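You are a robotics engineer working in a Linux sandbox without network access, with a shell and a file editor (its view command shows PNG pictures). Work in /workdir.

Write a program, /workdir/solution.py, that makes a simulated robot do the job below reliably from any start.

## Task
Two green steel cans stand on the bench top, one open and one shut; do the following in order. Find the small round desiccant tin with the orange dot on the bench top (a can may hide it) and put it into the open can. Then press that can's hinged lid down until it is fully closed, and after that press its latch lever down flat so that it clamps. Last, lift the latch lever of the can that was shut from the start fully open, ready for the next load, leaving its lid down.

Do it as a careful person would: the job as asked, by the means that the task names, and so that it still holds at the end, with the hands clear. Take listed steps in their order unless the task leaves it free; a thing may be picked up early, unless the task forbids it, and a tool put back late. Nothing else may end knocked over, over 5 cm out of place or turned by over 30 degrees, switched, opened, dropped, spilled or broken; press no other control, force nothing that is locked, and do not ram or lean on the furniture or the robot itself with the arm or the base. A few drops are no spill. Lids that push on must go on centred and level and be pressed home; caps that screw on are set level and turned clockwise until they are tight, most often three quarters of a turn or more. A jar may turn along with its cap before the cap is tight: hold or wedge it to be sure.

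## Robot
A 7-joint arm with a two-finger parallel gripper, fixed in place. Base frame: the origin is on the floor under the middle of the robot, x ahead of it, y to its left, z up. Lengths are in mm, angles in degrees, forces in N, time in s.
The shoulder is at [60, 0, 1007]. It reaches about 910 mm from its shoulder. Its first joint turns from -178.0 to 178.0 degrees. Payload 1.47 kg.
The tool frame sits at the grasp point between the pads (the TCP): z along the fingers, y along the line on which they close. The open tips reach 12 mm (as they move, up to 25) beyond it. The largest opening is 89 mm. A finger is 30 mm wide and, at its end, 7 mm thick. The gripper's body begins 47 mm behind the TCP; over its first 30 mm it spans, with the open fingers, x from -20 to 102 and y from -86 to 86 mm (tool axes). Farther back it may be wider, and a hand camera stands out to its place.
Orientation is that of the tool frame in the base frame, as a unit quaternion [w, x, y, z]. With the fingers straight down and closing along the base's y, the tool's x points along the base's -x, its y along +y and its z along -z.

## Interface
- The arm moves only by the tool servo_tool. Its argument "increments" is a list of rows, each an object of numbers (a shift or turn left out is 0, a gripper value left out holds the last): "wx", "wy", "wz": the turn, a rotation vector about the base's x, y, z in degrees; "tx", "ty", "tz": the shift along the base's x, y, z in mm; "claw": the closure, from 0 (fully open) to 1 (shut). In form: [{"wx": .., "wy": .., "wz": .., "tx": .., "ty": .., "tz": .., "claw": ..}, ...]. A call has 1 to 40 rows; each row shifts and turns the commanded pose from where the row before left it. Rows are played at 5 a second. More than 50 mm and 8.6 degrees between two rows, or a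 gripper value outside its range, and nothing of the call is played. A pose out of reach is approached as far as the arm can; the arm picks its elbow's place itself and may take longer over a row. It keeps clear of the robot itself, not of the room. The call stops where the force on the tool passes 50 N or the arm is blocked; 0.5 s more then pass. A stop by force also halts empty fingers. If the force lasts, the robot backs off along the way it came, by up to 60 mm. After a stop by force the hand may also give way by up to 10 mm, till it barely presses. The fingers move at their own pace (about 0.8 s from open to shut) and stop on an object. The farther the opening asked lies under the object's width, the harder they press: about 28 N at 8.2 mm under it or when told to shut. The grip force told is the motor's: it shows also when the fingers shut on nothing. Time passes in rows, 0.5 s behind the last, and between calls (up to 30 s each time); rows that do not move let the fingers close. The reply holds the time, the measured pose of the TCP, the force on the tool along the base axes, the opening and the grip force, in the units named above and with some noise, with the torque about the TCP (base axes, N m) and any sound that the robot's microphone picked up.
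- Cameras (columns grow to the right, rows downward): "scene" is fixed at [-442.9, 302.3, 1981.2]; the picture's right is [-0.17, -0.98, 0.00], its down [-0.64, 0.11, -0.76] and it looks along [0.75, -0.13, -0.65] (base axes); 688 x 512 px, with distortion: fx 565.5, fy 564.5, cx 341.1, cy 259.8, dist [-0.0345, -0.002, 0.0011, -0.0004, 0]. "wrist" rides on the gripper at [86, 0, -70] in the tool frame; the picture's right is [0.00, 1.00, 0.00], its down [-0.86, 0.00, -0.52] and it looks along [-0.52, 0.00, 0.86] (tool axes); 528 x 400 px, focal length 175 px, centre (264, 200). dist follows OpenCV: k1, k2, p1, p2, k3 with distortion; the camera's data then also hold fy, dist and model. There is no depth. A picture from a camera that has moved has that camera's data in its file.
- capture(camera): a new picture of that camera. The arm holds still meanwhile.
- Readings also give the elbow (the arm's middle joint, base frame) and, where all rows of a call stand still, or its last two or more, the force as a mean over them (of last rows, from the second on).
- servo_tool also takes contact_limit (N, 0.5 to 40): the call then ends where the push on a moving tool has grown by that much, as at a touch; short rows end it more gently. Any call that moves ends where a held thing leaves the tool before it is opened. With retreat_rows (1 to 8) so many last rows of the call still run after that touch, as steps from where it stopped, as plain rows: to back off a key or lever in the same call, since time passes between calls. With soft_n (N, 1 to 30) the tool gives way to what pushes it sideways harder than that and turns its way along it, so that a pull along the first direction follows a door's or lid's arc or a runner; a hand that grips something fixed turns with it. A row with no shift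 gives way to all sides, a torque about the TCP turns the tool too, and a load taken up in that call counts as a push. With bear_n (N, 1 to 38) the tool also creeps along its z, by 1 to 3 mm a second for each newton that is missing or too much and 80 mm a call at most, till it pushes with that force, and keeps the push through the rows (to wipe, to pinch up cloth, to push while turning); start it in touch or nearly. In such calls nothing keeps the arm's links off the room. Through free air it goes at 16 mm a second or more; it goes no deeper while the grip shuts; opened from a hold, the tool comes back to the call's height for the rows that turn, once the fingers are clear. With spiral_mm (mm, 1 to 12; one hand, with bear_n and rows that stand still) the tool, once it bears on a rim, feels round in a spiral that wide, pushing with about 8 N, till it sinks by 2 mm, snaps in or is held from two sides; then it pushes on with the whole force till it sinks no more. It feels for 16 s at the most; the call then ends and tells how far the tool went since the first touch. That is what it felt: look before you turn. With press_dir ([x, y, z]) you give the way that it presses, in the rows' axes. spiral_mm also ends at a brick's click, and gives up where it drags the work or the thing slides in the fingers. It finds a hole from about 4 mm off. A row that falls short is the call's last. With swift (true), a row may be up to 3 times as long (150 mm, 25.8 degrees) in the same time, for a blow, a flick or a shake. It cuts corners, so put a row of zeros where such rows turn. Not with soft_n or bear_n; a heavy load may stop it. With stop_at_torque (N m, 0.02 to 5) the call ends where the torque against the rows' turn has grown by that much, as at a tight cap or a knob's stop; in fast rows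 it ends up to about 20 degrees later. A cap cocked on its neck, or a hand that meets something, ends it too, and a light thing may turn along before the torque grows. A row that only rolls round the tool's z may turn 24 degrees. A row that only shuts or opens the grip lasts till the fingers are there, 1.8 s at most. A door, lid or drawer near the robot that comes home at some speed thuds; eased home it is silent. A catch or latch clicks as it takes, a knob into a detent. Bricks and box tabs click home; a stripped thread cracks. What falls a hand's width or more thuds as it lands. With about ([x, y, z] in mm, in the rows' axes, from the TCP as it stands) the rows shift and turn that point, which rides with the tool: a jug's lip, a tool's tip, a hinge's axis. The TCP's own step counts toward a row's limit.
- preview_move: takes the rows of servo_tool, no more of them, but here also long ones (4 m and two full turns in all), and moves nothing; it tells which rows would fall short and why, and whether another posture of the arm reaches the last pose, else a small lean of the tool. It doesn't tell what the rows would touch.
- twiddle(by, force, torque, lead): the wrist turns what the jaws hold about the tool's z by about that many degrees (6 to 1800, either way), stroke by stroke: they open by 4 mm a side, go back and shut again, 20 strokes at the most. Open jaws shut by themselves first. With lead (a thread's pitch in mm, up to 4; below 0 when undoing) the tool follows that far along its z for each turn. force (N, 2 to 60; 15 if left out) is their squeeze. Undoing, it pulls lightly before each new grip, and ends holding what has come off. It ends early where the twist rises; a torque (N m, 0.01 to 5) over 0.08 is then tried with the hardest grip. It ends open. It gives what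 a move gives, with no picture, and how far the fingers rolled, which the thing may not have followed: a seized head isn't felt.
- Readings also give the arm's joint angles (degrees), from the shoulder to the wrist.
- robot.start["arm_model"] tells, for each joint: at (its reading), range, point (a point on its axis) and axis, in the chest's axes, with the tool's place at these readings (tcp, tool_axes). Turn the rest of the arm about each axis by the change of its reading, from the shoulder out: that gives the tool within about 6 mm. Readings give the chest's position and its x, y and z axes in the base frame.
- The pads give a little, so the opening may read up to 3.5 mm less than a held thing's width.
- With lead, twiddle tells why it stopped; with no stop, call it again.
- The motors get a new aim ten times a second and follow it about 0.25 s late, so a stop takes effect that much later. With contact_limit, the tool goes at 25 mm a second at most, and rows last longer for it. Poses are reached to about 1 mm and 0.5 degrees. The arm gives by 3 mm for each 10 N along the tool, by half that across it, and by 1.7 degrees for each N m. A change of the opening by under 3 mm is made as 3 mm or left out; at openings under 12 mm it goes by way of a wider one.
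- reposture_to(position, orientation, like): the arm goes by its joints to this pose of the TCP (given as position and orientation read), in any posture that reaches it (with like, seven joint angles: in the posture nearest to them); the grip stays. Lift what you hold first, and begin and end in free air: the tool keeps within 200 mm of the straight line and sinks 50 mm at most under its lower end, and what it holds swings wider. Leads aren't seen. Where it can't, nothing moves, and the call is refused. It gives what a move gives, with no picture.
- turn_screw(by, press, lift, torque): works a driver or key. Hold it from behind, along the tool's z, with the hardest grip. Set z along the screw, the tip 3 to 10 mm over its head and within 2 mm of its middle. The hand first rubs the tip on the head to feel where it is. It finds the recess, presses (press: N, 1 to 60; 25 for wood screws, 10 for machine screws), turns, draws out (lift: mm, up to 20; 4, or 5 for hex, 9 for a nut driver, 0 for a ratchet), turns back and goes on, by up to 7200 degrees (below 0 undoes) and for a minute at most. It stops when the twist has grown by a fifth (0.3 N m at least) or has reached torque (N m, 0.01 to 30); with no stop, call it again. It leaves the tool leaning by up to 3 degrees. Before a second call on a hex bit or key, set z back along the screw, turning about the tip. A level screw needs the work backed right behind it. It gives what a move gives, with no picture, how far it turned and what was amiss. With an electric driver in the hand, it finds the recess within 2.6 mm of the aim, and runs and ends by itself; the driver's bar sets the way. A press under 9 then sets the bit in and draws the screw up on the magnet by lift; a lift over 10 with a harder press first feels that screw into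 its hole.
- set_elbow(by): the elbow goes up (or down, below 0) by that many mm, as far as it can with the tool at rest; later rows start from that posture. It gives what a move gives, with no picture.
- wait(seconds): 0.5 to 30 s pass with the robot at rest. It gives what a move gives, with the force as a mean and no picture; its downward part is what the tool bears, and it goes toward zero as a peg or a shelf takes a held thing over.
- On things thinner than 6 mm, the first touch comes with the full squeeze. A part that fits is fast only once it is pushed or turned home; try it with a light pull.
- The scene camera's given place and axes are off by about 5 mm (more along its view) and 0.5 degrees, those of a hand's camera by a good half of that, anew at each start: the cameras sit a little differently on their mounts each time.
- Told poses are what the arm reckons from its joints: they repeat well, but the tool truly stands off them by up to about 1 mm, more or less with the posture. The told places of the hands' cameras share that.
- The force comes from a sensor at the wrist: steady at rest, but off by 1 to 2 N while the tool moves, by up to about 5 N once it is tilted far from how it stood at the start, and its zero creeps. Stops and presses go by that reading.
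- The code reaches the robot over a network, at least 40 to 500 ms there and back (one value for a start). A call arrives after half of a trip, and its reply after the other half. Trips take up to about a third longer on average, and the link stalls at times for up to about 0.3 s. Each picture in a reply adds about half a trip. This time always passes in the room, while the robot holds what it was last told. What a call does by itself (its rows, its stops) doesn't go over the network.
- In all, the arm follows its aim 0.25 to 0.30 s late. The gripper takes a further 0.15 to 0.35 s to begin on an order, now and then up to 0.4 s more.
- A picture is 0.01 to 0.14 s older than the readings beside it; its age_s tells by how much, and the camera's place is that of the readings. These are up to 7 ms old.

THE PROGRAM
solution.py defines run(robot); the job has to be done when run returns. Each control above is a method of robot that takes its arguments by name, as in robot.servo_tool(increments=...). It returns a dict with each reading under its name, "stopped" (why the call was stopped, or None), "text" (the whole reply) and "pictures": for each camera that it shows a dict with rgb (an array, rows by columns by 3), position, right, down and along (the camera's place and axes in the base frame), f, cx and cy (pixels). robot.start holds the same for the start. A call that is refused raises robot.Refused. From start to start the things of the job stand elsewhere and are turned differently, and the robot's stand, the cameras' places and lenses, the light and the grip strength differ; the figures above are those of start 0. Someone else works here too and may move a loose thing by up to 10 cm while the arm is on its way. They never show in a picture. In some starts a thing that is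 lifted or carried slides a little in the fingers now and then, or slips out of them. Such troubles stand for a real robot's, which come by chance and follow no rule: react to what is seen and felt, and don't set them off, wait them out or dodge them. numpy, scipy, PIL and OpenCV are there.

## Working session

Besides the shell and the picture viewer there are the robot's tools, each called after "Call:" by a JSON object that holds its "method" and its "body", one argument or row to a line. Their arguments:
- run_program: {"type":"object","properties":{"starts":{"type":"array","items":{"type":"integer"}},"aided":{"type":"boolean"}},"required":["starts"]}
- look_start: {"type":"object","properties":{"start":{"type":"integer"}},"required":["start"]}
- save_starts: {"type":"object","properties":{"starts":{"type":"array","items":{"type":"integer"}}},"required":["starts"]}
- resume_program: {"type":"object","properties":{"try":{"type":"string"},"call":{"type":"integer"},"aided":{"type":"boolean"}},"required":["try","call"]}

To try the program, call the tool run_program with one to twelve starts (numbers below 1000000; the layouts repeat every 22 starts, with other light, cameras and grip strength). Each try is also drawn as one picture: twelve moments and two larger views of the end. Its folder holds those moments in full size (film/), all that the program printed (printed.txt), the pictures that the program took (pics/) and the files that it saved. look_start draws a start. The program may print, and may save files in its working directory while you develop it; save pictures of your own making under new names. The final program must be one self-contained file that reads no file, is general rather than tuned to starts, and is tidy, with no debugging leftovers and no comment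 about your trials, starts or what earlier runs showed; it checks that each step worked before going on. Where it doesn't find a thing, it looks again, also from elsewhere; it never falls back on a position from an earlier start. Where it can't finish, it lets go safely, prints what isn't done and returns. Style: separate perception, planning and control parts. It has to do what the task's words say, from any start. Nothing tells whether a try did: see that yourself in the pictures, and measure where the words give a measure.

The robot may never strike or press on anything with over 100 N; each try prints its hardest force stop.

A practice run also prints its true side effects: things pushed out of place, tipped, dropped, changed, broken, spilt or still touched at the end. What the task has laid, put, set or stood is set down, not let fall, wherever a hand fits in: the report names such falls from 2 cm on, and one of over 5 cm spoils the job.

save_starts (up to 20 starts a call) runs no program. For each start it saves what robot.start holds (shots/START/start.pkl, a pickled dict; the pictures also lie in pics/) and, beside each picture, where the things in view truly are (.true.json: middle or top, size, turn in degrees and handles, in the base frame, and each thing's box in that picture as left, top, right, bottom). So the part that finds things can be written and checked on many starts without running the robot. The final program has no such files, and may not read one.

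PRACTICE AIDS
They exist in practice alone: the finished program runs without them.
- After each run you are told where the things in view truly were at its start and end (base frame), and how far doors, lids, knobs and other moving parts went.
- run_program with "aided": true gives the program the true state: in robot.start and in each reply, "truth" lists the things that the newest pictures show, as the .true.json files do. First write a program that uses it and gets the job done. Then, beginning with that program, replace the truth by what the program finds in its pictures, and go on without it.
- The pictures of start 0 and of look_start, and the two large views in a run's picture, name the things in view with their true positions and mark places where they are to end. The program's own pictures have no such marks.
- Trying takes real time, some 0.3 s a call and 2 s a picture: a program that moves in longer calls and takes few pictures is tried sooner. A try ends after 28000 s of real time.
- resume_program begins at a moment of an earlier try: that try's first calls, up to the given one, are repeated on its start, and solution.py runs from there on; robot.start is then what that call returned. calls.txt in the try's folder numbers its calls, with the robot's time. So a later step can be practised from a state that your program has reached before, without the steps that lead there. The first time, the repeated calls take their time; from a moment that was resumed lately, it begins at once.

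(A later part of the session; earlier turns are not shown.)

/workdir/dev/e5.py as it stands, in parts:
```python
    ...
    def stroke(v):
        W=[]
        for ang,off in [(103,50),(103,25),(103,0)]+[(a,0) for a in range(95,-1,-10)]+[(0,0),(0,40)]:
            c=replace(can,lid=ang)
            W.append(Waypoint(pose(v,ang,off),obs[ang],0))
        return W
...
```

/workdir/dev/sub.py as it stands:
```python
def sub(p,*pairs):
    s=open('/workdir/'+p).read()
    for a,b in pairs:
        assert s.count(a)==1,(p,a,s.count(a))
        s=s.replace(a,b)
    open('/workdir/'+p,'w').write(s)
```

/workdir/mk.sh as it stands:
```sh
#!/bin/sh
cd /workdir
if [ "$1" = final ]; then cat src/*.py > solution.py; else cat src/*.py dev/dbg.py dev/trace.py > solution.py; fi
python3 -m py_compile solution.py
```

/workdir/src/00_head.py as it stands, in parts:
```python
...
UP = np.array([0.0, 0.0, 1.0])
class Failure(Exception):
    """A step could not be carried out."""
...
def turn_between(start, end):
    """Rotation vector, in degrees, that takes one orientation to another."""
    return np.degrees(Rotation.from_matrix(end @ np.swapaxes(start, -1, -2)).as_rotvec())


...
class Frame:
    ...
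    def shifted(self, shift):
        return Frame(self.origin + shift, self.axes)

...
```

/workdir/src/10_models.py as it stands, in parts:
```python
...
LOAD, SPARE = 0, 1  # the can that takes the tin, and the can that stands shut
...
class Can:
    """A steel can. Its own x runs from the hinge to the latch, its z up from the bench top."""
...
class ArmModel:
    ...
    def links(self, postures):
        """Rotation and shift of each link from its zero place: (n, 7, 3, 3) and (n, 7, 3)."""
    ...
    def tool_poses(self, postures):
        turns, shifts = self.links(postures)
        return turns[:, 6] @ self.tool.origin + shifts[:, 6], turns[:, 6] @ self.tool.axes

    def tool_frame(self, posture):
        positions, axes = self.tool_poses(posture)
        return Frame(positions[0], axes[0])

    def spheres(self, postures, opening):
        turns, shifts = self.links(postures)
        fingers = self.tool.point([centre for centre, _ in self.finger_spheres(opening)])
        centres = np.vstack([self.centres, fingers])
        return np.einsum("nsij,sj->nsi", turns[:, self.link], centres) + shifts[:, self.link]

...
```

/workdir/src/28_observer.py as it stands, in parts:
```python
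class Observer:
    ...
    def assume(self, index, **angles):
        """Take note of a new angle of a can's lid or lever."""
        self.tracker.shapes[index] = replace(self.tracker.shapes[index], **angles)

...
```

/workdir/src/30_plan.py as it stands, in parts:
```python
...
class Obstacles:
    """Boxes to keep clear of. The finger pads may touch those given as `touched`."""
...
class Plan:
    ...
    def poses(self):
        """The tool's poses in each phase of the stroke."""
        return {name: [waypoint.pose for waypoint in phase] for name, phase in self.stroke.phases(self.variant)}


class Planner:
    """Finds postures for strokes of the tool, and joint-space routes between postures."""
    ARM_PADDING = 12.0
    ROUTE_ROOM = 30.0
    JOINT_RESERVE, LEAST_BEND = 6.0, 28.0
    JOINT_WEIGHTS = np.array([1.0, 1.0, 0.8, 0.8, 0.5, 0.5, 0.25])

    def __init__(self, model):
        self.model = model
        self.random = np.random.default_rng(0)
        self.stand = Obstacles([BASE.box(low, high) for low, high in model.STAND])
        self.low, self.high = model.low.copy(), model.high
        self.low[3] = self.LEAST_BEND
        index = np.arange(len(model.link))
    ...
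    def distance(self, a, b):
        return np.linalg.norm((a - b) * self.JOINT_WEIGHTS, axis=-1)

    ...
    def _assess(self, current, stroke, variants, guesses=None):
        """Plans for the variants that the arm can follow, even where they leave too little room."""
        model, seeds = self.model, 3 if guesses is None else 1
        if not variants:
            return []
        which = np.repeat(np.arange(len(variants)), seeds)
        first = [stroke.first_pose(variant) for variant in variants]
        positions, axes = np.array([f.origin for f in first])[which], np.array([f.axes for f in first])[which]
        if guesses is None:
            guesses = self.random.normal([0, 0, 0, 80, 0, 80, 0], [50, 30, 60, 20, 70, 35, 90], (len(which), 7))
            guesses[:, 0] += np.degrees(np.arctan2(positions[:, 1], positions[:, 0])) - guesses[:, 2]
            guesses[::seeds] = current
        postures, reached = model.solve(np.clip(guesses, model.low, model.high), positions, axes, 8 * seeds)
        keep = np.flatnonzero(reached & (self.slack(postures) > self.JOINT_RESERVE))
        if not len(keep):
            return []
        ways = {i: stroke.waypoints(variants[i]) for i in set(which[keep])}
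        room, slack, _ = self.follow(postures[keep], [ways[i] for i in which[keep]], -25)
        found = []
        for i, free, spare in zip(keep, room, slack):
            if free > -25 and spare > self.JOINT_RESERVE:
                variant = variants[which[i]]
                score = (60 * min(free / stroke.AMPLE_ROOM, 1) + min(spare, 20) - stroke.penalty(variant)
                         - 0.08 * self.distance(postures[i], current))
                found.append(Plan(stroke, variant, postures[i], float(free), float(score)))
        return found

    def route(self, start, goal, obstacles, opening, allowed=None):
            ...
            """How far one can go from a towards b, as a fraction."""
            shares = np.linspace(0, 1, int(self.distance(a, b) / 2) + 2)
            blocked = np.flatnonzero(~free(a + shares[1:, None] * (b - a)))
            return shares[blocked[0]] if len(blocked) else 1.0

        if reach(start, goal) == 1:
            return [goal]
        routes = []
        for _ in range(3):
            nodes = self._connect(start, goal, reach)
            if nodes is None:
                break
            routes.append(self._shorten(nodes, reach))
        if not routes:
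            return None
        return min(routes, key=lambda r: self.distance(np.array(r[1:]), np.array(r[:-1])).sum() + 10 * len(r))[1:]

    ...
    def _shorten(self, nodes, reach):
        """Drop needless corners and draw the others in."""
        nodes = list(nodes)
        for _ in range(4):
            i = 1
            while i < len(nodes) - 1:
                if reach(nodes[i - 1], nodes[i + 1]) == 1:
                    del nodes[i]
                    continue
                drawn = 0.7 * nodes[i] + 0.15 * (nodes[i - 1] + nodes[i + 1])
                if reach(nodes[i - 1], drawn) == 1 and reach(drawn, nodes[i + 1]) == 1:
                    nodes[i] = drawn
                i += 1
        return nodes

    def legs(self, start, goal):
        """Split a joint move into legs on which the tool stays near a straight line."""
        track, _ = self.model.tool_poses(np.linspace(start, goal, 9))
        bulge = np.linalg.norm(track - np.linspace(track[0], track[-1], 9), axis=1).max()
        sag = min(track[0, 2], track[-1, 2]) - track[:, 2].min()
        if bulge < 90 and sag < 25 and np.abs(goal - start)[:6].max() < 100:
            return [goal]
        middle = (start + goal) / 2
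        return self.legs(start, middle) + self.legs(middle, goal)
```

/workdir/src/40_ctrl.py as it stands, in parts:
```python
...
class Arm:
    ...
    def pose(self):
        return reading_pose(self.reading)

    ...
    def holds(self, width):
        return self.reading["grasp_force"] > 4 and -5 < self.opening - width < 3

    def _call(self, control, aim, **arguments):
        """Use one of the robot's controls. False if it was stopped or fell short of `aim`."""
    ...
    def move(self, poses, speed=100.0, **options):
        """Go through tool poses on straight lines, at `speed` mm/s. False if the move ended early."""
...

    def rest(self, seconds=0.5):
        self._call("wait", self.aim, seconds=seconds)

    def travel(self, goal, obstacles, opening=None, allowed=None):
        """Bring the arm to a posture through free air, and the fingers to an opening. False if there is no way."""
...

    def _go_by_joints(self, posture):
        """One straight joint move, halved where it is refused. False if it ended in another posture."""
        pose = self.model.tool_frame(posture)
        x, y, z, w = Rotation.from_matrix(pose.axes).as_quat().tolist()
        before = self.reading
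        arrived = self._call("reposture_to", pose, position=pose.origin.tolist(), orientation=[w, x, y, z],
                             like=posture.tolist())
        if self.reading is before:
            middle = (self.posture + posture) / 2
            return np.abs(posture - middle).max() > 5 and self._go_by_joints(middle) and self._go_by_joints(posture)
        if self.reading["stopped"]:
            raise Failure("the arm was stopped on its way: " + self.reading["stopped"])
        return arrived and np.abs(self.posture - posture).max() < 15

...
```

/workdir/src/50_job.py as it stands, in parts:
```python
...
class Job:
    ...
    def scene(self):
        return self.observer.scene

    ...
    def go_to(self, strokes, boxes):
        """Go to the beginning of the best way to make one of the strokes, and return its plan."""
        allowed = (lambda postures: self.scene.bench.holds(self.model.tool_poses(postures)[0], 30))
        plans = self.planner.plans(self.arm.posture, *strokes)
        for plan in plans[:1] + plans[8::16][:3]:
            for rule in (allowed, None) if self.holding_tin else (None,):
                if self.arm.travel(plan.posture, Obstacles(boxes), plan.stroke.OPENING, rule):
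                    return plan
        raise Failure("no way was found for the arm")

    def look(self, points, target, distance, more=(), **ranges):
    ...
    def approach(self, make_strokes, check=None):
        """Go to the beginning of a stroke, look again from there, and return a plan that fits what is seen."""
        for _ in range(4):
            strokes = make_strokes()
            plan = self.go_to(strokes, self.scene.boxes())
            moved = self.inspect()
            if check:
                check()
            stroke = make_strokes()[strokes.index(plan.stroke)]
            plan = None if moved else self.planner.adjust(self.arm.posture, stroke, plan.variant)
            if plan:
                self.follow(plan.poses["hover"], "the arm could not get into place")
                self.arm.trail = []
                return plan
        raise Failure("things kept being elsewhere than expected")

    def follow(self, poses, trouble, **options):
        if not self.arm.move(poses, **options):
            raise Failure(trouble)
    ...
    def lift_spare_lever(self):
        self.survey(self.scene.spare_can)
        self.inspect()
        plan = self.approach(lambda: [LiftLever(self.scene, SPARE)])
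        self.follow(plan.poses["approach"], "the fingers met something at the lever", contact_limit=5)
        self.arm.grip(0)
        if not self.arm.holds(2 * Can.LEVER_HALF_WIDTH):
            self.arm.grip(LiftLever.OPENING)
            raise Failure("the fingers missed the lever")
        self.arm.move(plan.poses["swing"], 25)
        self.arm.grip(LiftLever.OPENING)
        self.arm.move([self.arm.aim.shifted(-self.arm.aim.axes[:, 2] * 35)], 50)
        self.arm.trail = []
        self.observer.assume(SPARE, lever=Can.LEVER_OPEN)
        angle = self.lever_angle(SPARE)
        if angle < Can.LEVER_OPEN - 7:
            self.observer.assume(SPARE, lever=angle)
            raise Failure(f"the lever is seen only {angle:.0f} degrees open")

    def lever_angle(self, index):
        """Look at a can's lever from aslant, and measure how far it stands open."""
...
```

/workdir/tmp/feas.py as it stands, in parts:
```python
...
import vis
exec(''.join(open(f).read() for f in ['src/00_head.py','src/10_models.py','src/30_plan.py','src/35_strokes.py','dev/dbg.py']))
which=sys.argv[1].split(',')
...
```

```bash
cd /workdir && cat > tmp/e1.py <<'EOF'
exec(open('/workdir/dev/sub.py').read())
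sub('src/10_models.py',
('''    def spheres(self, postures, opening):
''','''    def elbows(self, postures):
        turns, shifts = self.links(postures)
        return turns[:, 2] @ self.points[3] + shifts[:, 2]

    def spheres(self, postures, opening):
'''))
sub('src/30_plan.py',
('''    JOINT_RESERVE, LEAST_BEND = 6.0, 28.0
''','''    JOINT_RESERVE, LEAST_BEND, EASY_BACK_LEAN = 6.0, 28.0, 45.0
'''),
('''                         - 0.08 * self.distance(postures[i], current))
''','''                         - 0.08 * self.distance(postures[i], current)
                         - 0.5 * max(-postures[i, 1] - self.EASY_BACK_LEAN, 0))
'''),
('''        """Split a joint move into legs on which the tool stays near a straight line."""
''','''        """Split a joint move into legs on which the tool stays near a straight line and the elbow sinks little."""
'''),
('''        if bulge < 90 and sag < 25 and np.abs(goal - start)[:6].max() < 100:
''','''        drop = -np.diff(self.model.elbows([start, goal])[:, 2])[0]
        if bulge < 90 and max(sag, drop) < 25 and np.abs(goal - start)[:6].max() < 100:
'''))
sub('src/40_ctrl.py',
('''        for _ in range(4):
            route = self.planner.route(self.posture, goal, obstacles, self.opening, allowed)
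            if route is None:
                return False
            legs = [leg for a, b in zip([self.posture] + route, route) for leg in self.planner.legs(a, b)]
            if all(self._go_by_joints(leg) for leg in legs):
                if regrip:
''','''        for _ in range(3):
            route = self.planner.route(self.posture, goal, obstacles, self.opening, allowed)
            if route is None:
                return False
            legs = [leg for a, b in zip([self.posture] + route, route) for leg in self.planner.legs(a, b)]
            if all(self._go_by_joints(leg) for leg in legs) or self._stands_at(self.model.tool_frame(goal)):
                if regrip:
'''),
('''    def _go_by_joints(self, posture):
''','''    def _stands_at(self, pose):
        shift, spin = pose.origin - self.pose.origin, turn_between(self.pose.axes, pose.axes)
        return np.linalg.norm(shift) < 8 and np.linalg.norm(spin) < 3

    def _go_by_joints(self, posture):
'''),
('''    def rest(self, seconds=0.5):
        self._call("wait", self.aim, seconds=seconds)

''',''))
sub('src/50_job.py',
('''        allowed = (lambda postures: self.scene.bench.holds(self.model.tool_poses(postures)[0], 30))
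        plans = self.planner.plans(self.arm.posture, *strokes)
        for plan in plans[:1] + plans[8::16][:3]:
            for rule in (allowed, None) if self.holding_tin else (None,):
                if self.arm.travel(plan.posture, Obstacles(boxes), plan.stroke.OPENING, rule):
                    return plan
        raise Failure("no way was found for the arm")
''','''        def over_bench(postures):
            return self.scene.bench.holds(self.model.tool_poses(postures)[0], 30)

        tried = []
        for plan in self.planner.plans(self.arm.posture, *strokes):
            if len(tried) < 4 and all(np.abs(plan.posture - posture).max() > 20 for posture in tried):
                tried.append(plan.posture)
                for rule in (over_bench, None) if self.holding_tin else (None,):
                    if self.arm.travel(plan.posture, Obstacles(boxes), plan.stroke.OPENING, rule):
                        return plan
        raise Failure("no way was found for the arm")
'''),
('''        self.arm.trail = []
        angle = self.lever_angle(LOAD)
        if angle > 15:
            self.observer.assume(LOAD, lever=Can.LEVER_OPEN)
            raise Failure(f"the lever is seen {angle:.0f} degrees open")
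''','''        self.arm.trail = []
'''),
('''        self.arm.move(plan.poses["swing"], 25)
''','''        self.arm.move(plan.poses["swing"], 25)
        self.arm.move([self.arm.aim.shifted(-UP * 5)], 4, contact_limit=1.5)
'''))
EOF
python3 tmp/e1.py && ./mk.sh
```

```text
(no output)
```

Call:
{"method": "run_program", "body": {
  "starts": [6,7,8,9,10,11]
}}

```text
start 6: the program ran to its end; ended at 147 s after 85 calls; force stops 0; side effects: none; picture: runs/017_start6/film.png
truly, at the start (base frame, mm): orange-dot desiccant tin middle [682.0, 153.0, 887.0], turned 87.0 degrees; waiting unmarked steel can top [470.0, 60.0, 883.0], turned 46.0 degrees; can lid middle [608.0, -72.0, 1209.0], turned to 103.0 degrees (shut 0.0, open 103.0); can latch middle [631.0, -93.0, 1401.0], turned to 70.0 degrees (shut 0.0, open 70.0); can latch middle [255.0, 396.0, 1022.0], turned to -0.0 degrees (shut 0.0, open 70.0); waiting unmarked steel can middle [467.0, 63.0, 971.0], turned 46.0 degrees; metal frame middle [707.0, 354.0, 1045.0], turned -45.0 degrees; brass cartridge middle [631.0, 277.0, 897.0], turned 48.0 degrees
truly, at the end (base frame, mm): can lid middle [469.0, 61.0, 1066.0], turned to -0.0 degrees (shut 0.0, open 103.0); can latch middle [355.0, 170.0, 1022.0], turned to -0.0 degrees (shut 0.0, open 70.0); can latch middle [229.0, 371.0, 1054.0], turned to 70.0 degrees (shut 0.0, open 70.0); can lid middle [366.0, 508.0, 1066.0], turned to -0.0 degrees (shut 0.0, open 103.0); lot 2210 steel can middle [365.0, 506.0, 971.0], turned 135.0 degrees; bench scale tare button middle [135.0, 729.0, 944.0], slid to -0.0 (shut 0.0, open 2.0)
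truly, parts that move: can lid turns from 0 (shut) to 103 (open) degrees: 103 at the start, -0 to 103 on the way, -0 at the end; can latch turns from 0 (shut) to 70 (open) degrees: 70 at the start, 70 to 70 on the way, 70 at the end; can latch turns from 0 (shut) to 70 (open) degrees: -0 at the start, -0 to 70 on the way, 70 at the end; can lid turns from 0 (shut) to 103 (open) degrees: 103 at the start, -0 to 103 on the way, -0 at the end; can lid turns from 0 (shut) to 103 (open) degrees: -0 at the start, -0 to -0 on the way, -0 at the end; can latch turns from 0 (shut) to 70 (open) degrees: 68.4 at the start, 68.4 to 68.4 on the way, 68.4 at the end; can latch turns from 0 (shut) to 70 (open) degrees: 46.4 at the start, -0 to 46.4 on the way, -0 at the end; bench scale tare button slides from 0 (shut) to 2 (open) mm: -0 at the start, -0 to -0 on the way, -0 at the end
The job is done.
refused 0

start 7: the program ran to its end; ended at 203 s after 117 calls; force stops 0; side effects: none; picture: runs/017_start7/film.png
truly, at the start (base frame, mm): orange-dot desiccant tin middle [786.0, 180.0, 887.0], turned -26.0 degrees; can lid middle [361.0, 261.0, 1209.0], turned to 103.0 degrees (shut 0.0, open 103.0); can latch middle [338.0, 283.0, 1401.0], turned to 70.0 degrees (shut 0.0, open 70.0); can latch middle [326.0, 396.0, 1022.0], turned to -0.0 degrees (shut 0.0, open 70.0); waiting unmarked steel can middle [504.0, 128.0, 971.0], turned -133.0 degrees
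truly, at the end (base frame, mm): can lid middle [499.0, 124.0, 1066.0], turned to -0.0 degrees (shut 0.0, open 103.0); can latch middle [609.0, 11.0, 1022.0], turned to -0.0 degrees (shut 0.0, open 70.0); can latch middle [300.0, 370.0, 1054.0], turned to 70.0 degrees (shut 0.0, open 70.0); can lid middle [437.0, 508.0, 1066.0], turned to -0.0 degrees (shut 0.0, open 103.0); lot 2210 steel can middle [435.0, 506.0, 971.0], turned 135.0 degrees; waiting unmarked steel can middle [501.0, 122.0, 971.0], turned -135.0 degrees
truly, parts that move: can lid turns from 0 (shut) to 103 (open) degrees: 103 at the start, -0 to 103 on the way, -0 at the end; can latch turns from 0 (shut) to 70 (open) degrees: 70 at the start, 70 to 70 on the way, 70 at the end; can latch turns from 0 (shut) to 70 (open) degrees: -0 at the start, -0 to 70 on the way, 70 at the end; right bench drawer slides from 0 (shut) to 360 (open) mm: 0 at the start, 0 to 0 on the way, 0 at the end; can lid turns from 0 (shut) to 103 (open) degrees: 103 at the start, 103 to 103 on the way, 103 at the end; can lid turns from 0 (shut) to 103 (open) degrees: -0 at the start, -0 to 0.4 on the way, -0 at the end; can latch turns from 0 (shut) to 70 (open) degrees: 67.2 at the start, 67.2 to 67.2 on the way, 67.2 at the end; can latch turns from 0 (shut) to 70 (open) degrees: 43.9 at the start, 11.2 to 43.9 on the way, 11.2 at the end
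While closing that can's lid: the lid still stands open
The job is done.
refused 0

start 8: the program ran to its end; ended at 171 s after 95 calls; force stops 0; side effects: none; picture: runs/017_start8/film.png
truly, at the start (base frame, mm): orange-dot desiccant tin middle [598.0, -278.0, 887.0], turned -136.0 degrees; can lid middle [458.0, 132.0, 1209.0], turned to 103.0 degrees (shut 0.0, open 103.0); can latch middle [439.0, 156.0, 1401.0], turned to 70.0 degrees (shut 0.0, open 70.0); can latch middle [610.0, 450.0, 1022.0], turned to -0.0 degrees (shut 0.0, open 70.0); waiting unmarked steel can middle [578.0, -23.0, 971.0], turned -142.0 degrees
truly, at the end (base frame, mm): can lid middle [576.0, -21.0, 1066.0], turned to -0.0 degrees (shut 0.0, open 103.0); can latch middle [672.0, -145.0, 1022.0], turned to -0.0 degrees (shut 0.0, open 70.0); can latch middle [574.0, 450.0, 1054.0], turned to 70.0 degrees (shut 0.0, open 70.0); can lid middle [768.0, 450.0, 1066.0], turned to -0.0 degrees (shut 0.0, open 103.0); lot 2210 steel can middle [766.0, 450.0, 971.0], turned 90.0 degrees
truly, parts that move: can lid turns from 0 (shut) to 103 (open) degrees: 103 at the start, -0 to 103 on the way, -0 at the end; can latch turns from 0 (shut) to 70 (open) degrees: 70 at the start, 70 to 70 on the way, 70 at the end; can latch turns from 0 (shut) to 70 (open) degrees: -0 at the start, -0 to 70 on the way, 70 at the end; right bench drawer slides from 0 (shut) to 360 (open) mm: 0 at the start, 0 to 0 on the way, 0 at the end; can latch turns from 0 (shut) to 70 (open) degrees: 68.3 at the start, 68.3 to 68.3 on the way, 68.3 at the end; can latch turns from 0 (shut) to 70 (open) degrees: 45.4 at the start, -0 to 45.4 on the way, -0 at the end; emergency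 stop slides from 0 (shut) to 8 (open) mm: 0 at the start, 0 to 0 on the way, 0 at the end; can lid turns from 0 (shut) to 103 (open) degrees: -0 at the start, -0 to -0 on the way, -0 at the end
The job is done.
refused 0

start 9: the program ran to its end; ended at 155 s after 90 calls; force stops 0; side effects: none; picture: runs/017_start9/film.png
truly, at the start (base frame, mm): orange-dot desiccant tin middle [850.0, -98.0, 887.0], turned -4.0 degrees; waiting unmarked steel can top [444.0, 168.0, 883.0], turned -158.0 degrees; can lid middle [371.0, 344.0, 1209.0], turned to 103.0 degrees (shut 0.0, open 103.0); can latch middle [359.0, 373.0, 1401.0], turned to 70.0 degrees (shut 0.0, open 70.0); can latch middle [255.0, 396.0, 1022.0], turned to -0.0 degrees (shut 0.0, open 70.0); waiting unmarked steel can middle [446.0, 164.0, 971.0], turned -158.0 degrees
truly, at the end (base frame, mm): can lid middle [445.0, 167.0, 1066.0], turned to -0.0 degrees (shut 0.0, open 103.0); can latch middle [505.0, 21.0, 1022.0], turned to -0.0 degrees (shut 0.0, open 70.0); can latch middle [229.0, 371.0, 1054.0], turned to 70.0 degrees (shut 0.0, open 70.0); can lid middle [366.0, 508.0, 1066.0], turned to -0.0 degrees (shut 0.0, open 103.0); lot 2210 steel can middle [365.0, 506.0, 971.0], turned 135.0 degrees; waiting unmarked steel can middle [446.0, 164.0, 971.0], turned -157.0 degrees
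truly, parts that move: can lid turns from 0 (shut) to 103 (open) degrees: 103 at the start, -0 to 103 on the way, -0 at the end; can latch turns from 0 (shut) to 70 (open) degrees: 70 at the start, 70 to 70 on the way, 70 at the end; can latch turns from 0 (shut) to 70 (open) degrees: -0 at the start, -0 to 70 on the way, 70 at the end; can lid turns from 0 (shut) to 103 (open) degrees: 103 at the start, -0 to 103 on the way, -0 at the end; right bench drawer slides from 0 (shut) to 360 (open) mm: 0 at the start, 0 to 0 on the way, 0 at the end; can lid turns from 0 (shut) to 103 (open) degrees: -0 at the start, -0 to -0 on the way, -0 at the end; can latch turns from 0 (shut) to 70 (open) degrees: 70 at the start, 42.3 to 70 on the way, 42.3 at the end; can latch turns from 0 (shut) to 70 (open) degrees: 69.3 at the start, 69.3 to 69.3 on the way, 69.3 at the end
The job is done.
refused 0

start 10: the program ran to its end; ended at 153 s after 80 calls; force stops 0; side effects: none; picture: runs/017_start10/film.png
truly, at the start (base frame, mm): orange-dot desiccant tin middle [526.0, -494.0, 887.0], turned -110.0 degrees; can lid middle [527.0, 122.0, 1209.0], turned to 103.0 degrees (shut 0.0, open 103.0); can latch middle [537.0, 152.0, 1401.0], turned to 70.0 degrees (shut 0.0, open 70.0); can latch middle [510.0, 200.0, 1022.0], turned to -0.0 degrees (shut 0.0, open 70.0); waiting unmarked steel can middle [464.0, -62.0, 971.0], turned 161.0 degrees; can lid middle [668.0, 200.0, 1066.0], turned to -0.0 degrees (shut 0.0, open 103.0)
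truly, at the end (base frame, mm): can lid middle [464.0, -60.0, 1066.0], turned to -0.0 degrees (shut 0.0, open 103.0); can latch middle [413.0, -209.0, 1022.0], turned to -0.0 degrees (shut 0.0, open 70.0); can latch middle [473.0, 199.0, 1054.0], turned to 70.0 degrees (shut 0.0, open 70.0); can lid middle [668.0, 200.0, 1066.0], turned to -0.0 degrees (shut 0.0, open 103.0); lot 2210 steel can middle [665.0, 200.0, 971.0], turned 90.0 degrees; waiting unmarked steel can middle [463.0, -62.0, 971.0], turned 161.0 degrees
truly, parts that move: can lid turns from 0 (shut) to 103 (open) degrees: 103 at the start, -0 to 103 on the way, -0 at the end; can latch turns from 0 (shut) to 70 (open) degrees: 70 at the start, 70 to 70 on the way, 70 at the end; can latch turns from 0 (shut) to 70 (open) degrees: -0 at the start, -0 to -0 on the way, 0 at the end; can lid turns from 0 (shut) to 103 (open) degrees: -0 at the start, -0 to 0.1 on the way, -0 at the end; can lid turns from 0 (shut) to 103 (open) degrees: 103 at the start, -0 to 103 on the way, -0 at the end; right bench drawer slides from 0 (shut) to 360 (open) mm: 0 at the start, 0 to 0 on the way, 0 at the end; can latch turns from 0 (shut) to 70 (open) degrees: 70 at the start, 70 to 70 on the way, 70 at the end; can latch turns from 0 (shut) to 70 (open) degrees: 69.4 at the start, 69.4 to 69.4 on the way, 69.4 at the end
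The job is done.
refused 0

start 11: the program ran to its end; ended at 241 s after 184 calls; force stops 0; side effects: none; picture: runs/017_start11/film.png
truly, at the start (base frame, mm): orange-dot desiccant tin middle [667.0, -129.0, 887.0], turned 36.0 degrees; waiting unmarked steel can top [410.0, 279.0, 883.0], turned 13.0 degrees; can lid middle [454.0, 93.0, 1209.0], turned to 103.0 degrees (shut 0.0, open 103.0); can latch middle [461.0, 62.0, 1401.0], turned to 70.0 degrees (shut 0.0, open 70.0); can latch middle [220.0, 502.0, 1022.0], turned to -0.0 degrees (shut 0.0, open 70.0); waiting unmarked steel can middle [409.0, 283.0, 971.0], turned 13.0 degrees
truly, at the end (base frame, mm): orange-dot desiccant tin middle [667.0, -129.0, 887.0], turned 36.0 degrees; waiting unmarked steel can top [410.0, 279.0, 883.0], turned 13.0 degrees; can lid middle [454.0, 93.0, 1209.0], turned to 103.0 degrees (shut 0.0, open 103.0); can latch middle [461.0, 62.0, 1401.0], turned to 70.0 degrees (shut 0.0, open 70.0); can latch middle [220.0, 502.0, 1022.0], turned to -0.0 degrees (shut 0.0, open 70.0); can lid middle [331.0, 614.0, 1066.0], turned to -0.0 degrees (shut 0.0, open 103.0); lot 2210 steel can middle [329.0, 612.0, 971.0], turned 135.0 degrees; metal frame middle [672.0, 460.0, 1045.0], turned -45.0 degrees; brass cartridge middle [641.0, 429.0, 897.0], turned 48.0 degrees; brass cartridge middle [672.0, 460.0, 897.0], turned 48.0 degrees; brass cartridge middle [611.0, 399.0, 897.0], turned 48.0 degrees; brass cartridge middle [702.0, 490.0, 897.0], turned 48.0 degrees; full wooden tray middle [672.0, 460.0, 897.0], turned -45.0 degrees; case gauge middle [636.0, 849.0, 950.0], turned -45.0 degrees; brass cartridge middle [733.0, 521.0,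 897.0], turned 48.0 degrees; brass cartridge middle [656.0, 444.0, 897.0], turned 48.0 degrees
truly, parts that move: can lid turns from 0 (shut) to 103 (open) degrees: 103 at the start, 103 to 103 on the way, 103 at the end; can latch turns from 0 (shut) to 70 (open) degrees: 70 at the start, 70 to 70 on the way, 70 at the end; can latch turns from 0 (shut) to 70 (open) degrees: -0 at the start, -0 to -0 on the way, -0 at the end; can lid turns from 0 (shut) to 103 (open) degrees: 103 at the start, 103 to 103 on the way, 103 at the end; can lid turns from 0 (shut) to 103 (open) degrees: -0 at the start, -0 to -0 on the way, -0 at the end; bench scale tare button slides from 0 (shut) to 2 (open) mm: -0 at the start, -0 to -0 on the way, -0 at the end; left bench drawer slides from 0 (shut) to 360 (open) mm: 0 at the start, 0 to 0 on the way, 0 at the end
While putting the tin into the open can: the tin was not found
While putting the tin into the open can: the tin was not found
While putting the tin into the open can: the tin was not found
While putting the tin into the open can: the tin was not found
While putting the tin into the open can: the tin was not found
Not done: putting the tin into the open can; closing that can's lid; clamping its latch; lifting the other can's latch lever
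refused 0
```

```bash
cd /workdir && grep -v "^#" runs/017_start11/trace.txt | cut -c1-200 | head -24; sed -n '/LowerLid/,$p' runs/017_start7/trace.txt | cut -c1-220 | head -50
```

```text
  find_cans 1.3s 2 [405.9 281.7 103.4] lid 103 +-4.9 [ 326.2  620.4 -134.7] lid 0 +-6.3 cam [ 2.2 -0.1  1.3]
  find_tin True [ 661.7 -124.9  894. ]
  plans 261 0.4s Look dista=259 eleva=65 azimu=90 roll=-16 dip=23 room 126.3 score 51 [64, 18, -3, 47, -21, 129, 33]
  find_cans 2.5s 2 [409.8 278.7 103.5] lid 103 +-1.2 [ 328.1  610.8 -127.2] lid 0 +-2.7 cam [0.9 2.  1.6]
  follow 0.9s  [409.7 279.  103.5] lid 103 +-1.2 [ 328.2  610.6 -127.1] lid 0 +-2.5 cam [0.8 2.2 1.6]
  follow 1.0s  [409.7 279.1 103.5] lid 103 +-1.2 [ 328.2  610.5 -127.2] lid 0 +-2.4 cam [0.6 2.3 1.7]
  find_tin False [ 661.7 -124.9  894. ]
  plans 310 0.5s Look dista=375 eleva=75 azimu=118 roll=69 dip=33 room 84.2 score 78 [75, 14, 8, 65, -9, 113, 121]
  follow 1.0s MOVED [410.3 277.6 103.5] lid 103 +-1.0 [ 332.   616.1 -135.3] lid 0 +-1.6 cam [1.2 2.3 1.8]
  find_tin False [ 661.7 -124.9  894. ]
  plans 155 0.3s Look dista=472 eleva=67 azimu=-97 roll=162 dip=18 room 62.6 score 60 [39, 20, 14, 58, -1, 73, 42]
  follow 0.9s  [411.1 278.1 103.6] lid 103 +-1.0 [ 331.4  615.3 -135.1] lid 0 +-1.1 cam [1.  1.9 1.3]
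  find_tin False [ 661.7 -124.9  894. ]
  plans 243 0.4s Look dista=385 eleva=81 azimu=-180 roll=8 dip=14 room 94.5 score 64 [63, 17, 24, 68, -16, 79, 2]
  follow 0.9s  [410.5 278.  103.7] lid 103 +-1.1 [ 331.8  614.9 -135. ] lid 0 +-0.9 cam [0.8 1.9 1.2]
  find_tin False [ 661.7 -124.9  894. ]
  plans 154 0.3s Look dista=449 eleva=59 azimu=-65 roll=-173 dip=10 room 35.3 score 34 [36, 28, 15, 55, 9, 67, 34]
  follow 0.9s  [411.1 278.1 103.6] lid 103 +-1.0 [ 331.3  614.  -135. ] lid 0 +-1.0 cam [0.8 2.  1.2]
  find_tin False [ 661.7 -124.9  894. ]
  plans 195 0.3s Look dista=435 eleva=54 azimu=-140 roll=176 dip=25 room 59.1 score 76 [12, 15, -37, 79, 41, 69, 18]
  follow 0.9s  [410.6 278.6 103.5] lid 103 +-1.1 [ 331.4  613.2 -134.9] lid 0 +-1.4 cam [0.7 2.5 1.3]
  find_tin False [ 661.7 -124.9  894. ]
  plans 143 0.3s Look dista=514 eleva=57 azimu=-150 roll=-2 dip=22 room 118.8 score 2 [64, 8, 15, 72, -20, 71, -44]
  follow 1.0s  [410.7 277.9 103.6] lid 103 +-1.2 [ 332.7  613.7 -134.8] lid 0 +-0.9 cam [0.7 2.6 1.2]
  plans 339 0.9s LowerLid side=-1 camer=-1 radiu=276 first=23 last=-1 tilt=3 room 13.0 score 55 [39, -73, 3, 135, 0, 50, -11]
#31 servo t58 [ 564.5   71.3 1136.4] F [ 0.1  0.  -0.3] op 62.0 0.1 q [10, 18, -10, 66, 12, 106, -105]   []
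#32 repos t60 [ 459.4  133.5 1299.3] F [-0.1 -0.2 -0.2] op 62.0 0.1 q [22, -19, -9, 90, 12, 86, -69]  dq 1  []
#33 repos t61 [ 424.1  137.7 1330.1] F [-0.2 -0.7 -0.4] op 62.0 0.1 q [26, -28, -10, 96, 12, 81, -60]  dq 0  []
#34 repos t62 [ 387.4  138.8 1356.1] F [-0.4 -0.4 -0.2] op 62.0 0.1 q [29, -37, -10, 102, 13, 76, -52]  dq 0  []
#35 repos t63 [ 368.2  138.3 1367.5] F [-0.1 -0.3 -0.2] op 62.0 0.1 q [31, -42, -10, 105, 12, 73, -47]  dq 0  []
#36 repos t64 [ 350.5  135.9 1377.5] F [-0.2 -0.1 -0.2] op 62.0 0.0 q [32, -46, -10, 108, 13, 71, -43]  dq 0  []
#37 repos t65 [ 331.9  133.3 1386.8] F [-0.2 -0.2 -0.4] op 62.0 0.1 q [34, -51, -10, 111, 12, 68, -38]  dq 0  []
#38 repos t66 [ 313.8  128.6 1394.9] F [-0.2  0.  -0.5] op 62.0 0.2 q [36, -56, -10, 113, 13, 66, -35]  dq 0  []
#39 repos t67 [ 295.7  142.5 1385.6] F [-0.2 -0.1 -0.4] op 62.0 0.1 q [36, -60, -7, 119, 10, 62, -29]  dq 0  []
#40 repos t68 [ 277.6  156.1 1374.9] F [-0.2 -0.2 -0.2] op 62.0 0.0 q [37, -64, -3, 124, 7, 58, -23]  dq 0  []
#41 repos t69 [ 259.5  168.8 1365.1] F [ 0.  -0.2 -0.3] op 62.0 0.1 q [38, -69, 0, 130, 3, 54, -17]  dq 0  []
#42 repos t70 [ 242.9  179.5 1353.1] F [-0.2 -0.2 -0.3] op 62.0 0.0 q [39, -74, 3, 135, 0, 50, -11]  dq 0  []
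  follow 1.0s  [501.2 131.2 -43. ] lid 103 +-0.8 [ 439.2  509.5 -135. ] lid 0 +-1.1 cam [0.3 1.  4.2]
  adjust LowerLid side=-1 camer=-1 radiu=276 first=23 last=-1 tilt=3 room 13.0 score 64 [39, -74, 3, 135, 1, 50, -11]
#45 servo t72 [ 243.   179.4 1353.3] F [-0.2 -0.2 -0.3] op 62.0 0.2 q [39, -74, 3, 135, 1, 50, -11]   []
#46 servo t76 [ 284.4  217.5 1331. ] F [-0.2 -0.1 -0.3] op 62.0 0.1 q [38, -67, 4, 139, 1, 39, -11]   []
#47 servo t77 [ 284.3  217.3 1330.2] F [-0.3 -0.1 -0.2] op 36.1 0.1 q [38, -67, 4, 139, 1, 39, -11]   []
#48 servo t86 [ 530.5  -17.4 1095.6] F [-1.3  0.6  2.4] op 35.6 0.1 q [62, -72, -70, 148, 35, 14, -14]   []
#49 servo t88 [ 507.4  -42.5 1094.3] F [-0.2  0.1 -0.4] op 36.1 0.0 q [54, -72, -70, 149, 32, 20, -12]  ['heard: thud'] []
#50 servo t89 [ 492.8  -58.4 1108.9] F [-0.3 -0.1 -0.4] op 36.1 0.0 q [49, -72, -68, 149, 31, 25, -9]   []
  angle 0 lid 103.0
  plans 324 0.4s Look dista=247 eleva=71 azimu=-119 roll=106 dip=16 room 113.9 score 76 [44, -43, -33, 120, -1, 72, -30]
#53 servo t92 [ 492.8  -58.2 1108.9] F [-0.2  0.  -0.5] op 88.9 0.0 q [50, -72, -68, 149, 31, 25, -9]   []
#54 repos t93 [ 431.6   43.5 1197.3] F [ 0.   0.  -0.5] op 88.9 0.1 q [46, -44, -33, 120, -2, 72, -30]  dq 1  []
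  angle 0 lid 103.0
  follow 1.0s  [499.9 129.3 -43.1] lid 103 +-1.0 [ 438.7  509.7 -135. ] lid 0 +-1.2 cam [0.2 0.9 4.1]
While closing that can's lid: the lid still stands open
  plans 343 0.9s LowerLid side=-1 camer=1 radiu=272 first=1 last=8 tilt=15 room 13.4 score 56 [19, -72, 4, 132, -155, -29, -30]
#57 servo t97 [ 431.7   43.3 1197. ] F [ 0.  -0.1 -0.2] op 62.0 0.0 q [46, -44, -33, 120, -2, 72, -29]   []
#58 repos t98 [ 468.5   -8.  1255.5] F [-0.1 -0.4 -0.4] op 62.0 0.0 q [42, -48, -28, 122, -25, 57, -29]  dq 1  []
#59 repos t100 [ 465.9  -23.4 1351.2] F [-0.1 -0.3 -0.2] op 62.0 0.0 q [39, -54, -23, 126, -48, 42, -28]  dq 2  []
#60 repos t101 [ 418.5    9.5 1438.6] F [-0.1 -0.3 -0.1] op 62.0 0.1 q [37, -59, -18, 129, -71, 27, -26]  dq 2  []
#61 repos t103 [ 342.9   75.2 1479.2] F [-0.2 -0.2 -0.2] op 62.0 0.0 q [36, -65, -13, 131, -95, 12, -25]  dq 2  []
#62 repos t105 [ 262.1  201.2 1355. ] F [-0.3  0.  -0.2] op 62.0 0.0 q [20, -70, 3, 135, -138, -18, -34]  dq 3  []
#63 repos t106 [ 245.2  174.1 1325.6] F [-0.5 -0.5 -0.2] op 62.0 0.0 q [18, -72, 3, 132, -153, -30, -32]  dq 3  []
  follow 0.9s  [499.7 128.1 -43.2] lid 103 +-1.2 [ 438.5  509.1 -135.1] lid 0 +-1.0 cam [0.6 0.7 4.3]
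  adjust LowerLid side=-1 camer=1 radiu=272 first=1 last=7 tilt=14 room 13.6 score 65 [18, -72, 3, 131, -153, -30, -32]
#66 servo t108 [ 245.2  173.1 1326.2] F [-0.3 -0.1 -0.4] op 62.0 0.1 q [18, -72, 3, 132, -153, -30, -32]   []
#67 servo t111 [ 286.2  216.8 1325.6] F [-0.2 -0.3 -0.4] op 62.0 0.1 q [18, -63, 7, 131, -150, -21, -33]   []
#68 servo t113 [ 286.2  216.8 1325.5] F [-0.2 -0.2 -0.4] op 36.1 0.1 q [18, -63, 7, 131, -150, -21, -33]   []
#69 servo t121 [ 528.9  -16.2 1098.9] F [-0.5 -1.4  2.9] op 36.1 0.0 q [87, -38, -105, 111, -130, -51, -26]   []
#70 servo t124 [ 505.9  -40.7 1097.6] F [-0.1  0.  -0.4] op 36.1 0.0 q [82, -38, -104, 112, -132, -54, -27]   []
#71 servo t125 [ 491.2  -55.7 1112.9] F [-0.4 -0.1 -0.3] op 36.1 0.1 q [78, -36, -103, 111, -132, -58, -25]   []
  angle 0 lid 103.0
  plans 259 0.4s Look dista=291 eleva=74 azimu=-127 roll=64 dip=22 room 172.9 score 71 [57, -30, -45, 93, -2, 92, -66]
#74 servo t127 [ 491.2  -56.  1112.8] F [ 0.   0.  -0.5] op 88.9 0.0 q [78, -36, -103, 111, -132, -58, -25]   []
#75 repos t130 [ 650.6 -220.7 1312.4] F [ 0.1 -0.1 -0.2] op 88.9 0.1 q [67, -32, -74, 102, -65, 16, -47]  dq 2  []
#76 repos t133 [ 453.5   12.3 1250.4] F [ 0.2  0.  -0.2] op 88.9 0.0 q [55, -29, -44, 93, -1, 92, -68]  dq 2  []
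  angle 0 lid 0.0
```

View /workdir/runs/017_start11/pics/000_scene.png

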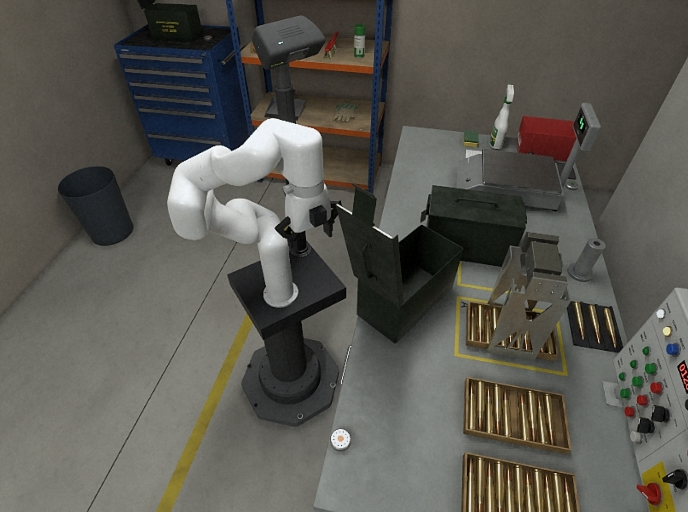

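```bash
cd /workdir && ls runs/017_start7/pics | tr '\n' ' '; cat tmp/mont.py; grep -n capture runs/017_start7/calls.txt | tr '\n' ';'
```

```text
000_scene.json 000_scene.png 000_wrist.json 000_wrist.png 002_wrist.json 002_wrist.png 003_scene.json 003_scene.png 004_wrist.json 004_wrist.png 005_scene.json 005_scene.png 016_wrist.json 016_wrist.png 017_scene.json 017_scene.png 026_wrist.json 026_wrist.png 027_scene.json 027_scene.png 035_wrist.json 035_wrist.png 036_scene.json 036_scene.png 051_wrist.json 051_wrist.png 052_scene.json 052_scene.png 061_wrist.json 061_wrist.png 062_scene.json 062_scene.png 065_wrist.json 065_wrist.png 066_scene.json 066_scene.png 076_wrist.json 076_wrist.png 077_scene.json 077_scene.png 086_wrist.json 086_wrist.png 087_scene.json 087_scene.png 092_wrist.json 092_wrist.png 093_scene.json 093_scene.png 096_wrist.json 096_wrist.png 097_scene.json 097_scene.png 104_wrist.json 104_wrist.png 105_scene.json 105_scene.png 114_wrist.json 114_wrist.png 115_scene.json 115_scene.png 123_wrist.json 123_wrist.png 124_scene.json 124_scene.png 135_wrist.json 135_wrist.png 136_scene.json 136_scene.png import sys,cv2,numpy as np
# mont.py out cols scale gamma files...
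out,cols,k,g=sys.argv[1],int(sys.argv[2]),float(sys.argv[3]),float(sys.argv[4])
ims=[]
for f in sys.argv[5:]:
    box=None
    if ':' in f: f,b=f.split(':');box=list(map(int,b.split(',')))
    im=cv2.imread(f)
    if box: im=im[box[1]:box[1]+box[3],box[0]:box[0]+box[2]]
    im=(255*(im/255.)**g).astype(np.uint8)
    im=cv2.resize(im,None,fx=k,fy=k,interpolation=cv2.INTER_CUBIC if k>1 else cv2.INTER_AREA)
    cv2.putText(im,f.split('/')[-1][:-4],(5,15),0,0.5,(0,255,255),1)
    ims.append(im)
h=max(i.shape[0] for i in ims);w=max(i.shape[1] for i in ims)
ims=[np.pad(i,((0,h-i.shape[0]),(0,w-i.shape[1]),(0,0))) for i in ims]
while len(ims)%cols: ims.append(np.zeros_like(ims[0]))
cv2.imwrite(out,np.vstack([np.hstack(ims[i:i+cols]) for i in range(0,len(ims),cols)]))
2:2 5.0 s capture;3:3 5.2 s capture;4:4 7.8 s capture;5:5 8.0 s capture;14:14 20.4 s capture;15:15 20.6 s capture;22:22 35.0 s capture;23:23 35.2 s capture;29:29 54.8 s capture;30:30 55.0 s capture;43:43 70.1 s capture;44:44 70.3 s capture;51:51 89.2 s capture;52:52 89.3 s capture;55:55 93.5 s capture;56:56 93.6 s capture;64:64 105.9 s capture;65:65 106.0 s capture;72:72 124.9 s capture;73:73 125.1 s capture;77:77 132.9 s capture;78:78 133.0 s capture;81:81 139.3 s capture;82:82 139.4 s capture;88:88 152.3 s capture;89:89 152.5 s capture;97:97 169.3 s capture;98:98 169.7 s capture;105:105 182.0 s capture;106:106 182.2 s capture;116:116 202.8 s capture;117:117 202.9 s capture;
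```

```bash
cd /workdir/runs/017_start7/pics && python3 /workdir/tmp/mont.py /workdir/tmp/a.png 3 1 0.7 061_wrist.png 065_wrist.png 092_wrist.png 062_scene.png:100,50,528,400 066_scene.png:100,50,528,400 093_scene.png:100,50,528,400; sed -n '/angle 0 lid 0.0/,$p' ../trace.txt | cut -c1-200 | head -24
```

```text
  angle 0 lid 0.0
  follow 1.0s  [497.7 125.1 -44.7] lid 0 +-0.9 [ 438.7  509.4 -135.2] lid 0 +-0.9 cam [0.7 0.8 4.5]
  plans 403 0.2s PressLid headi=180 lean=0 room 20.1 score 76 [41, 14, -44, 74, 10, 96, -1]
#79 servo t136 [ 453.5   12.2 1250.4] F [ 0.2 -0.2 -0.2] op 0.0 15.8 q [55, -29, -44, 93, -1, 92, -68]   []
#80 repos t139 [ 573.7   48.9 1147.5] F [ 0.3  0.  -0.1] op 0.0 16.2 q [44, 15, -48, 73, 11, 96, -1]  dq 4  []
  follow 0.9s  [496.5 125.2 -45.2] lid 0 +-0.8 [ 438.6  509.5 -135.1] lid 0 +-1.0 cam [0.4 0.5 4.2]
  adjust PressLid headi=179 lean=-0 room 20.1 score 80 [44, 14, -48, 74, 11, 96, -1]
#83 servo t141 [ 572.5   48.9 1147.3] F [ 0.3 -0.2 -0.2] op 0.0 16.2 q [44, 14, -48, 74, 11, 96, -1]   []
#84 servo t143 [ 571.8   49.3 1122.6] F [ 0.3 -0.1 -0.1] op 0.0 15.9 q [46, 12, -47, 80, 9, 91, 0]   []
#85 servo t147 [ 571.7   48.9 1091.8] F [0.1 0.1 0.6] op 0.0 15.0 q [46, 10, -46, 88, 8, 85, 1]  ['stopped in row 15: the force on the tool changed by as much '] []
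#86 servo t150 [ 572.    48.6 1146.5] F [ 0.3  0.  -0.2] op 0.0 15.8 q [43, 14, -46, 74, 9, 96, 0]   []
  plans 365 0.9s PressLever swing=-22 lean=26 roll=143 rock=29 radiu=54 acros=0 room 15.1 score 69 [33, 21, -50, 75, 22, 81, 13]
#87 repos t152 [ 648.1  -33.5 1114.8] F [ 0.3 -0.1 -0.3] op 0.0 16.5 q [32, 21, -49, 75, 21, 82, 13]  dq 1  []
  follow 0.8s  [496.5 125.2 -45.5] lid 0 +-0.9 [ 438.5  509.5 -135.2] lid 0 +-1.0 cam [0.2 0.3 4.1]
  adjust PressLever swing=-21 lean=26 roll=144 rock=29 radiu=54 acros=0 room 15.3 score 71 [32, 21, -49, 75, 22, 82, 13]
#90 servo t154 [ 647.9  -35.1 1115.2] F [0.3 0.  0.1] op 0.0 15.8 q [32, 21, -49, 75, 22, 82, 13]   []
#91 servo t159 [ 629.7  -15.6 1036.8] F [ 0.5 -0.5 -0.1] op 0.0 16.4 q [15, 34, -40, 66, 38, 101, 10]   []
#92 servo t161 [ 623.3  -10.3 1033.7] F [ 0.8 -0.7 -0.6] op 0.0 15.6 q [14, 34, -39, 66, 39, 104, 11]  ['heard: click', 'stopped in row 9: the force on the tool changed by as much a'] []
#93 servo t163 [ 633.2  -23.7 1069.5] F [ 0.3  0.  -0.5] op 0.0 16.4 q [5, 40, -36, 48, 43, 114, 14]   []
  plans 262 0.4s Look dista=308 eleva=48 azimu=-60 roll=-122 dip=16 room 132.5 score 76 [47, 21, -24, 48, 39, 102, 68]
#94 servo t165 [ 633.1  -23.7 1069.6] F [ 0.3 -0.1 -0.1] op 88.9 0.1 q [5, 40, -36, 48, 43, 114, 14]   []
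#95 repos t167 [ 562.4  131.  1239.4] F [ 0.2 -0.2 -0.4] op 88.9 0.1 q [23, 21, -34, 50, 38, 114, 30]  dq 5  []
#96 repos t169 [ 460.8  400.  1266.4] F [ 0.1  0.1 -0.1] op 88.9 0.0 q [46, 21, -23, 48, 38, 102, 68]  dq 1  []
  follow 0.9s  [497.7 124.4 -45.6] lid 0 +-0.8 [ 438.2  509.1 -135.1] lid 0 +-0.7 cam [0.2 0.4 4.2]
```

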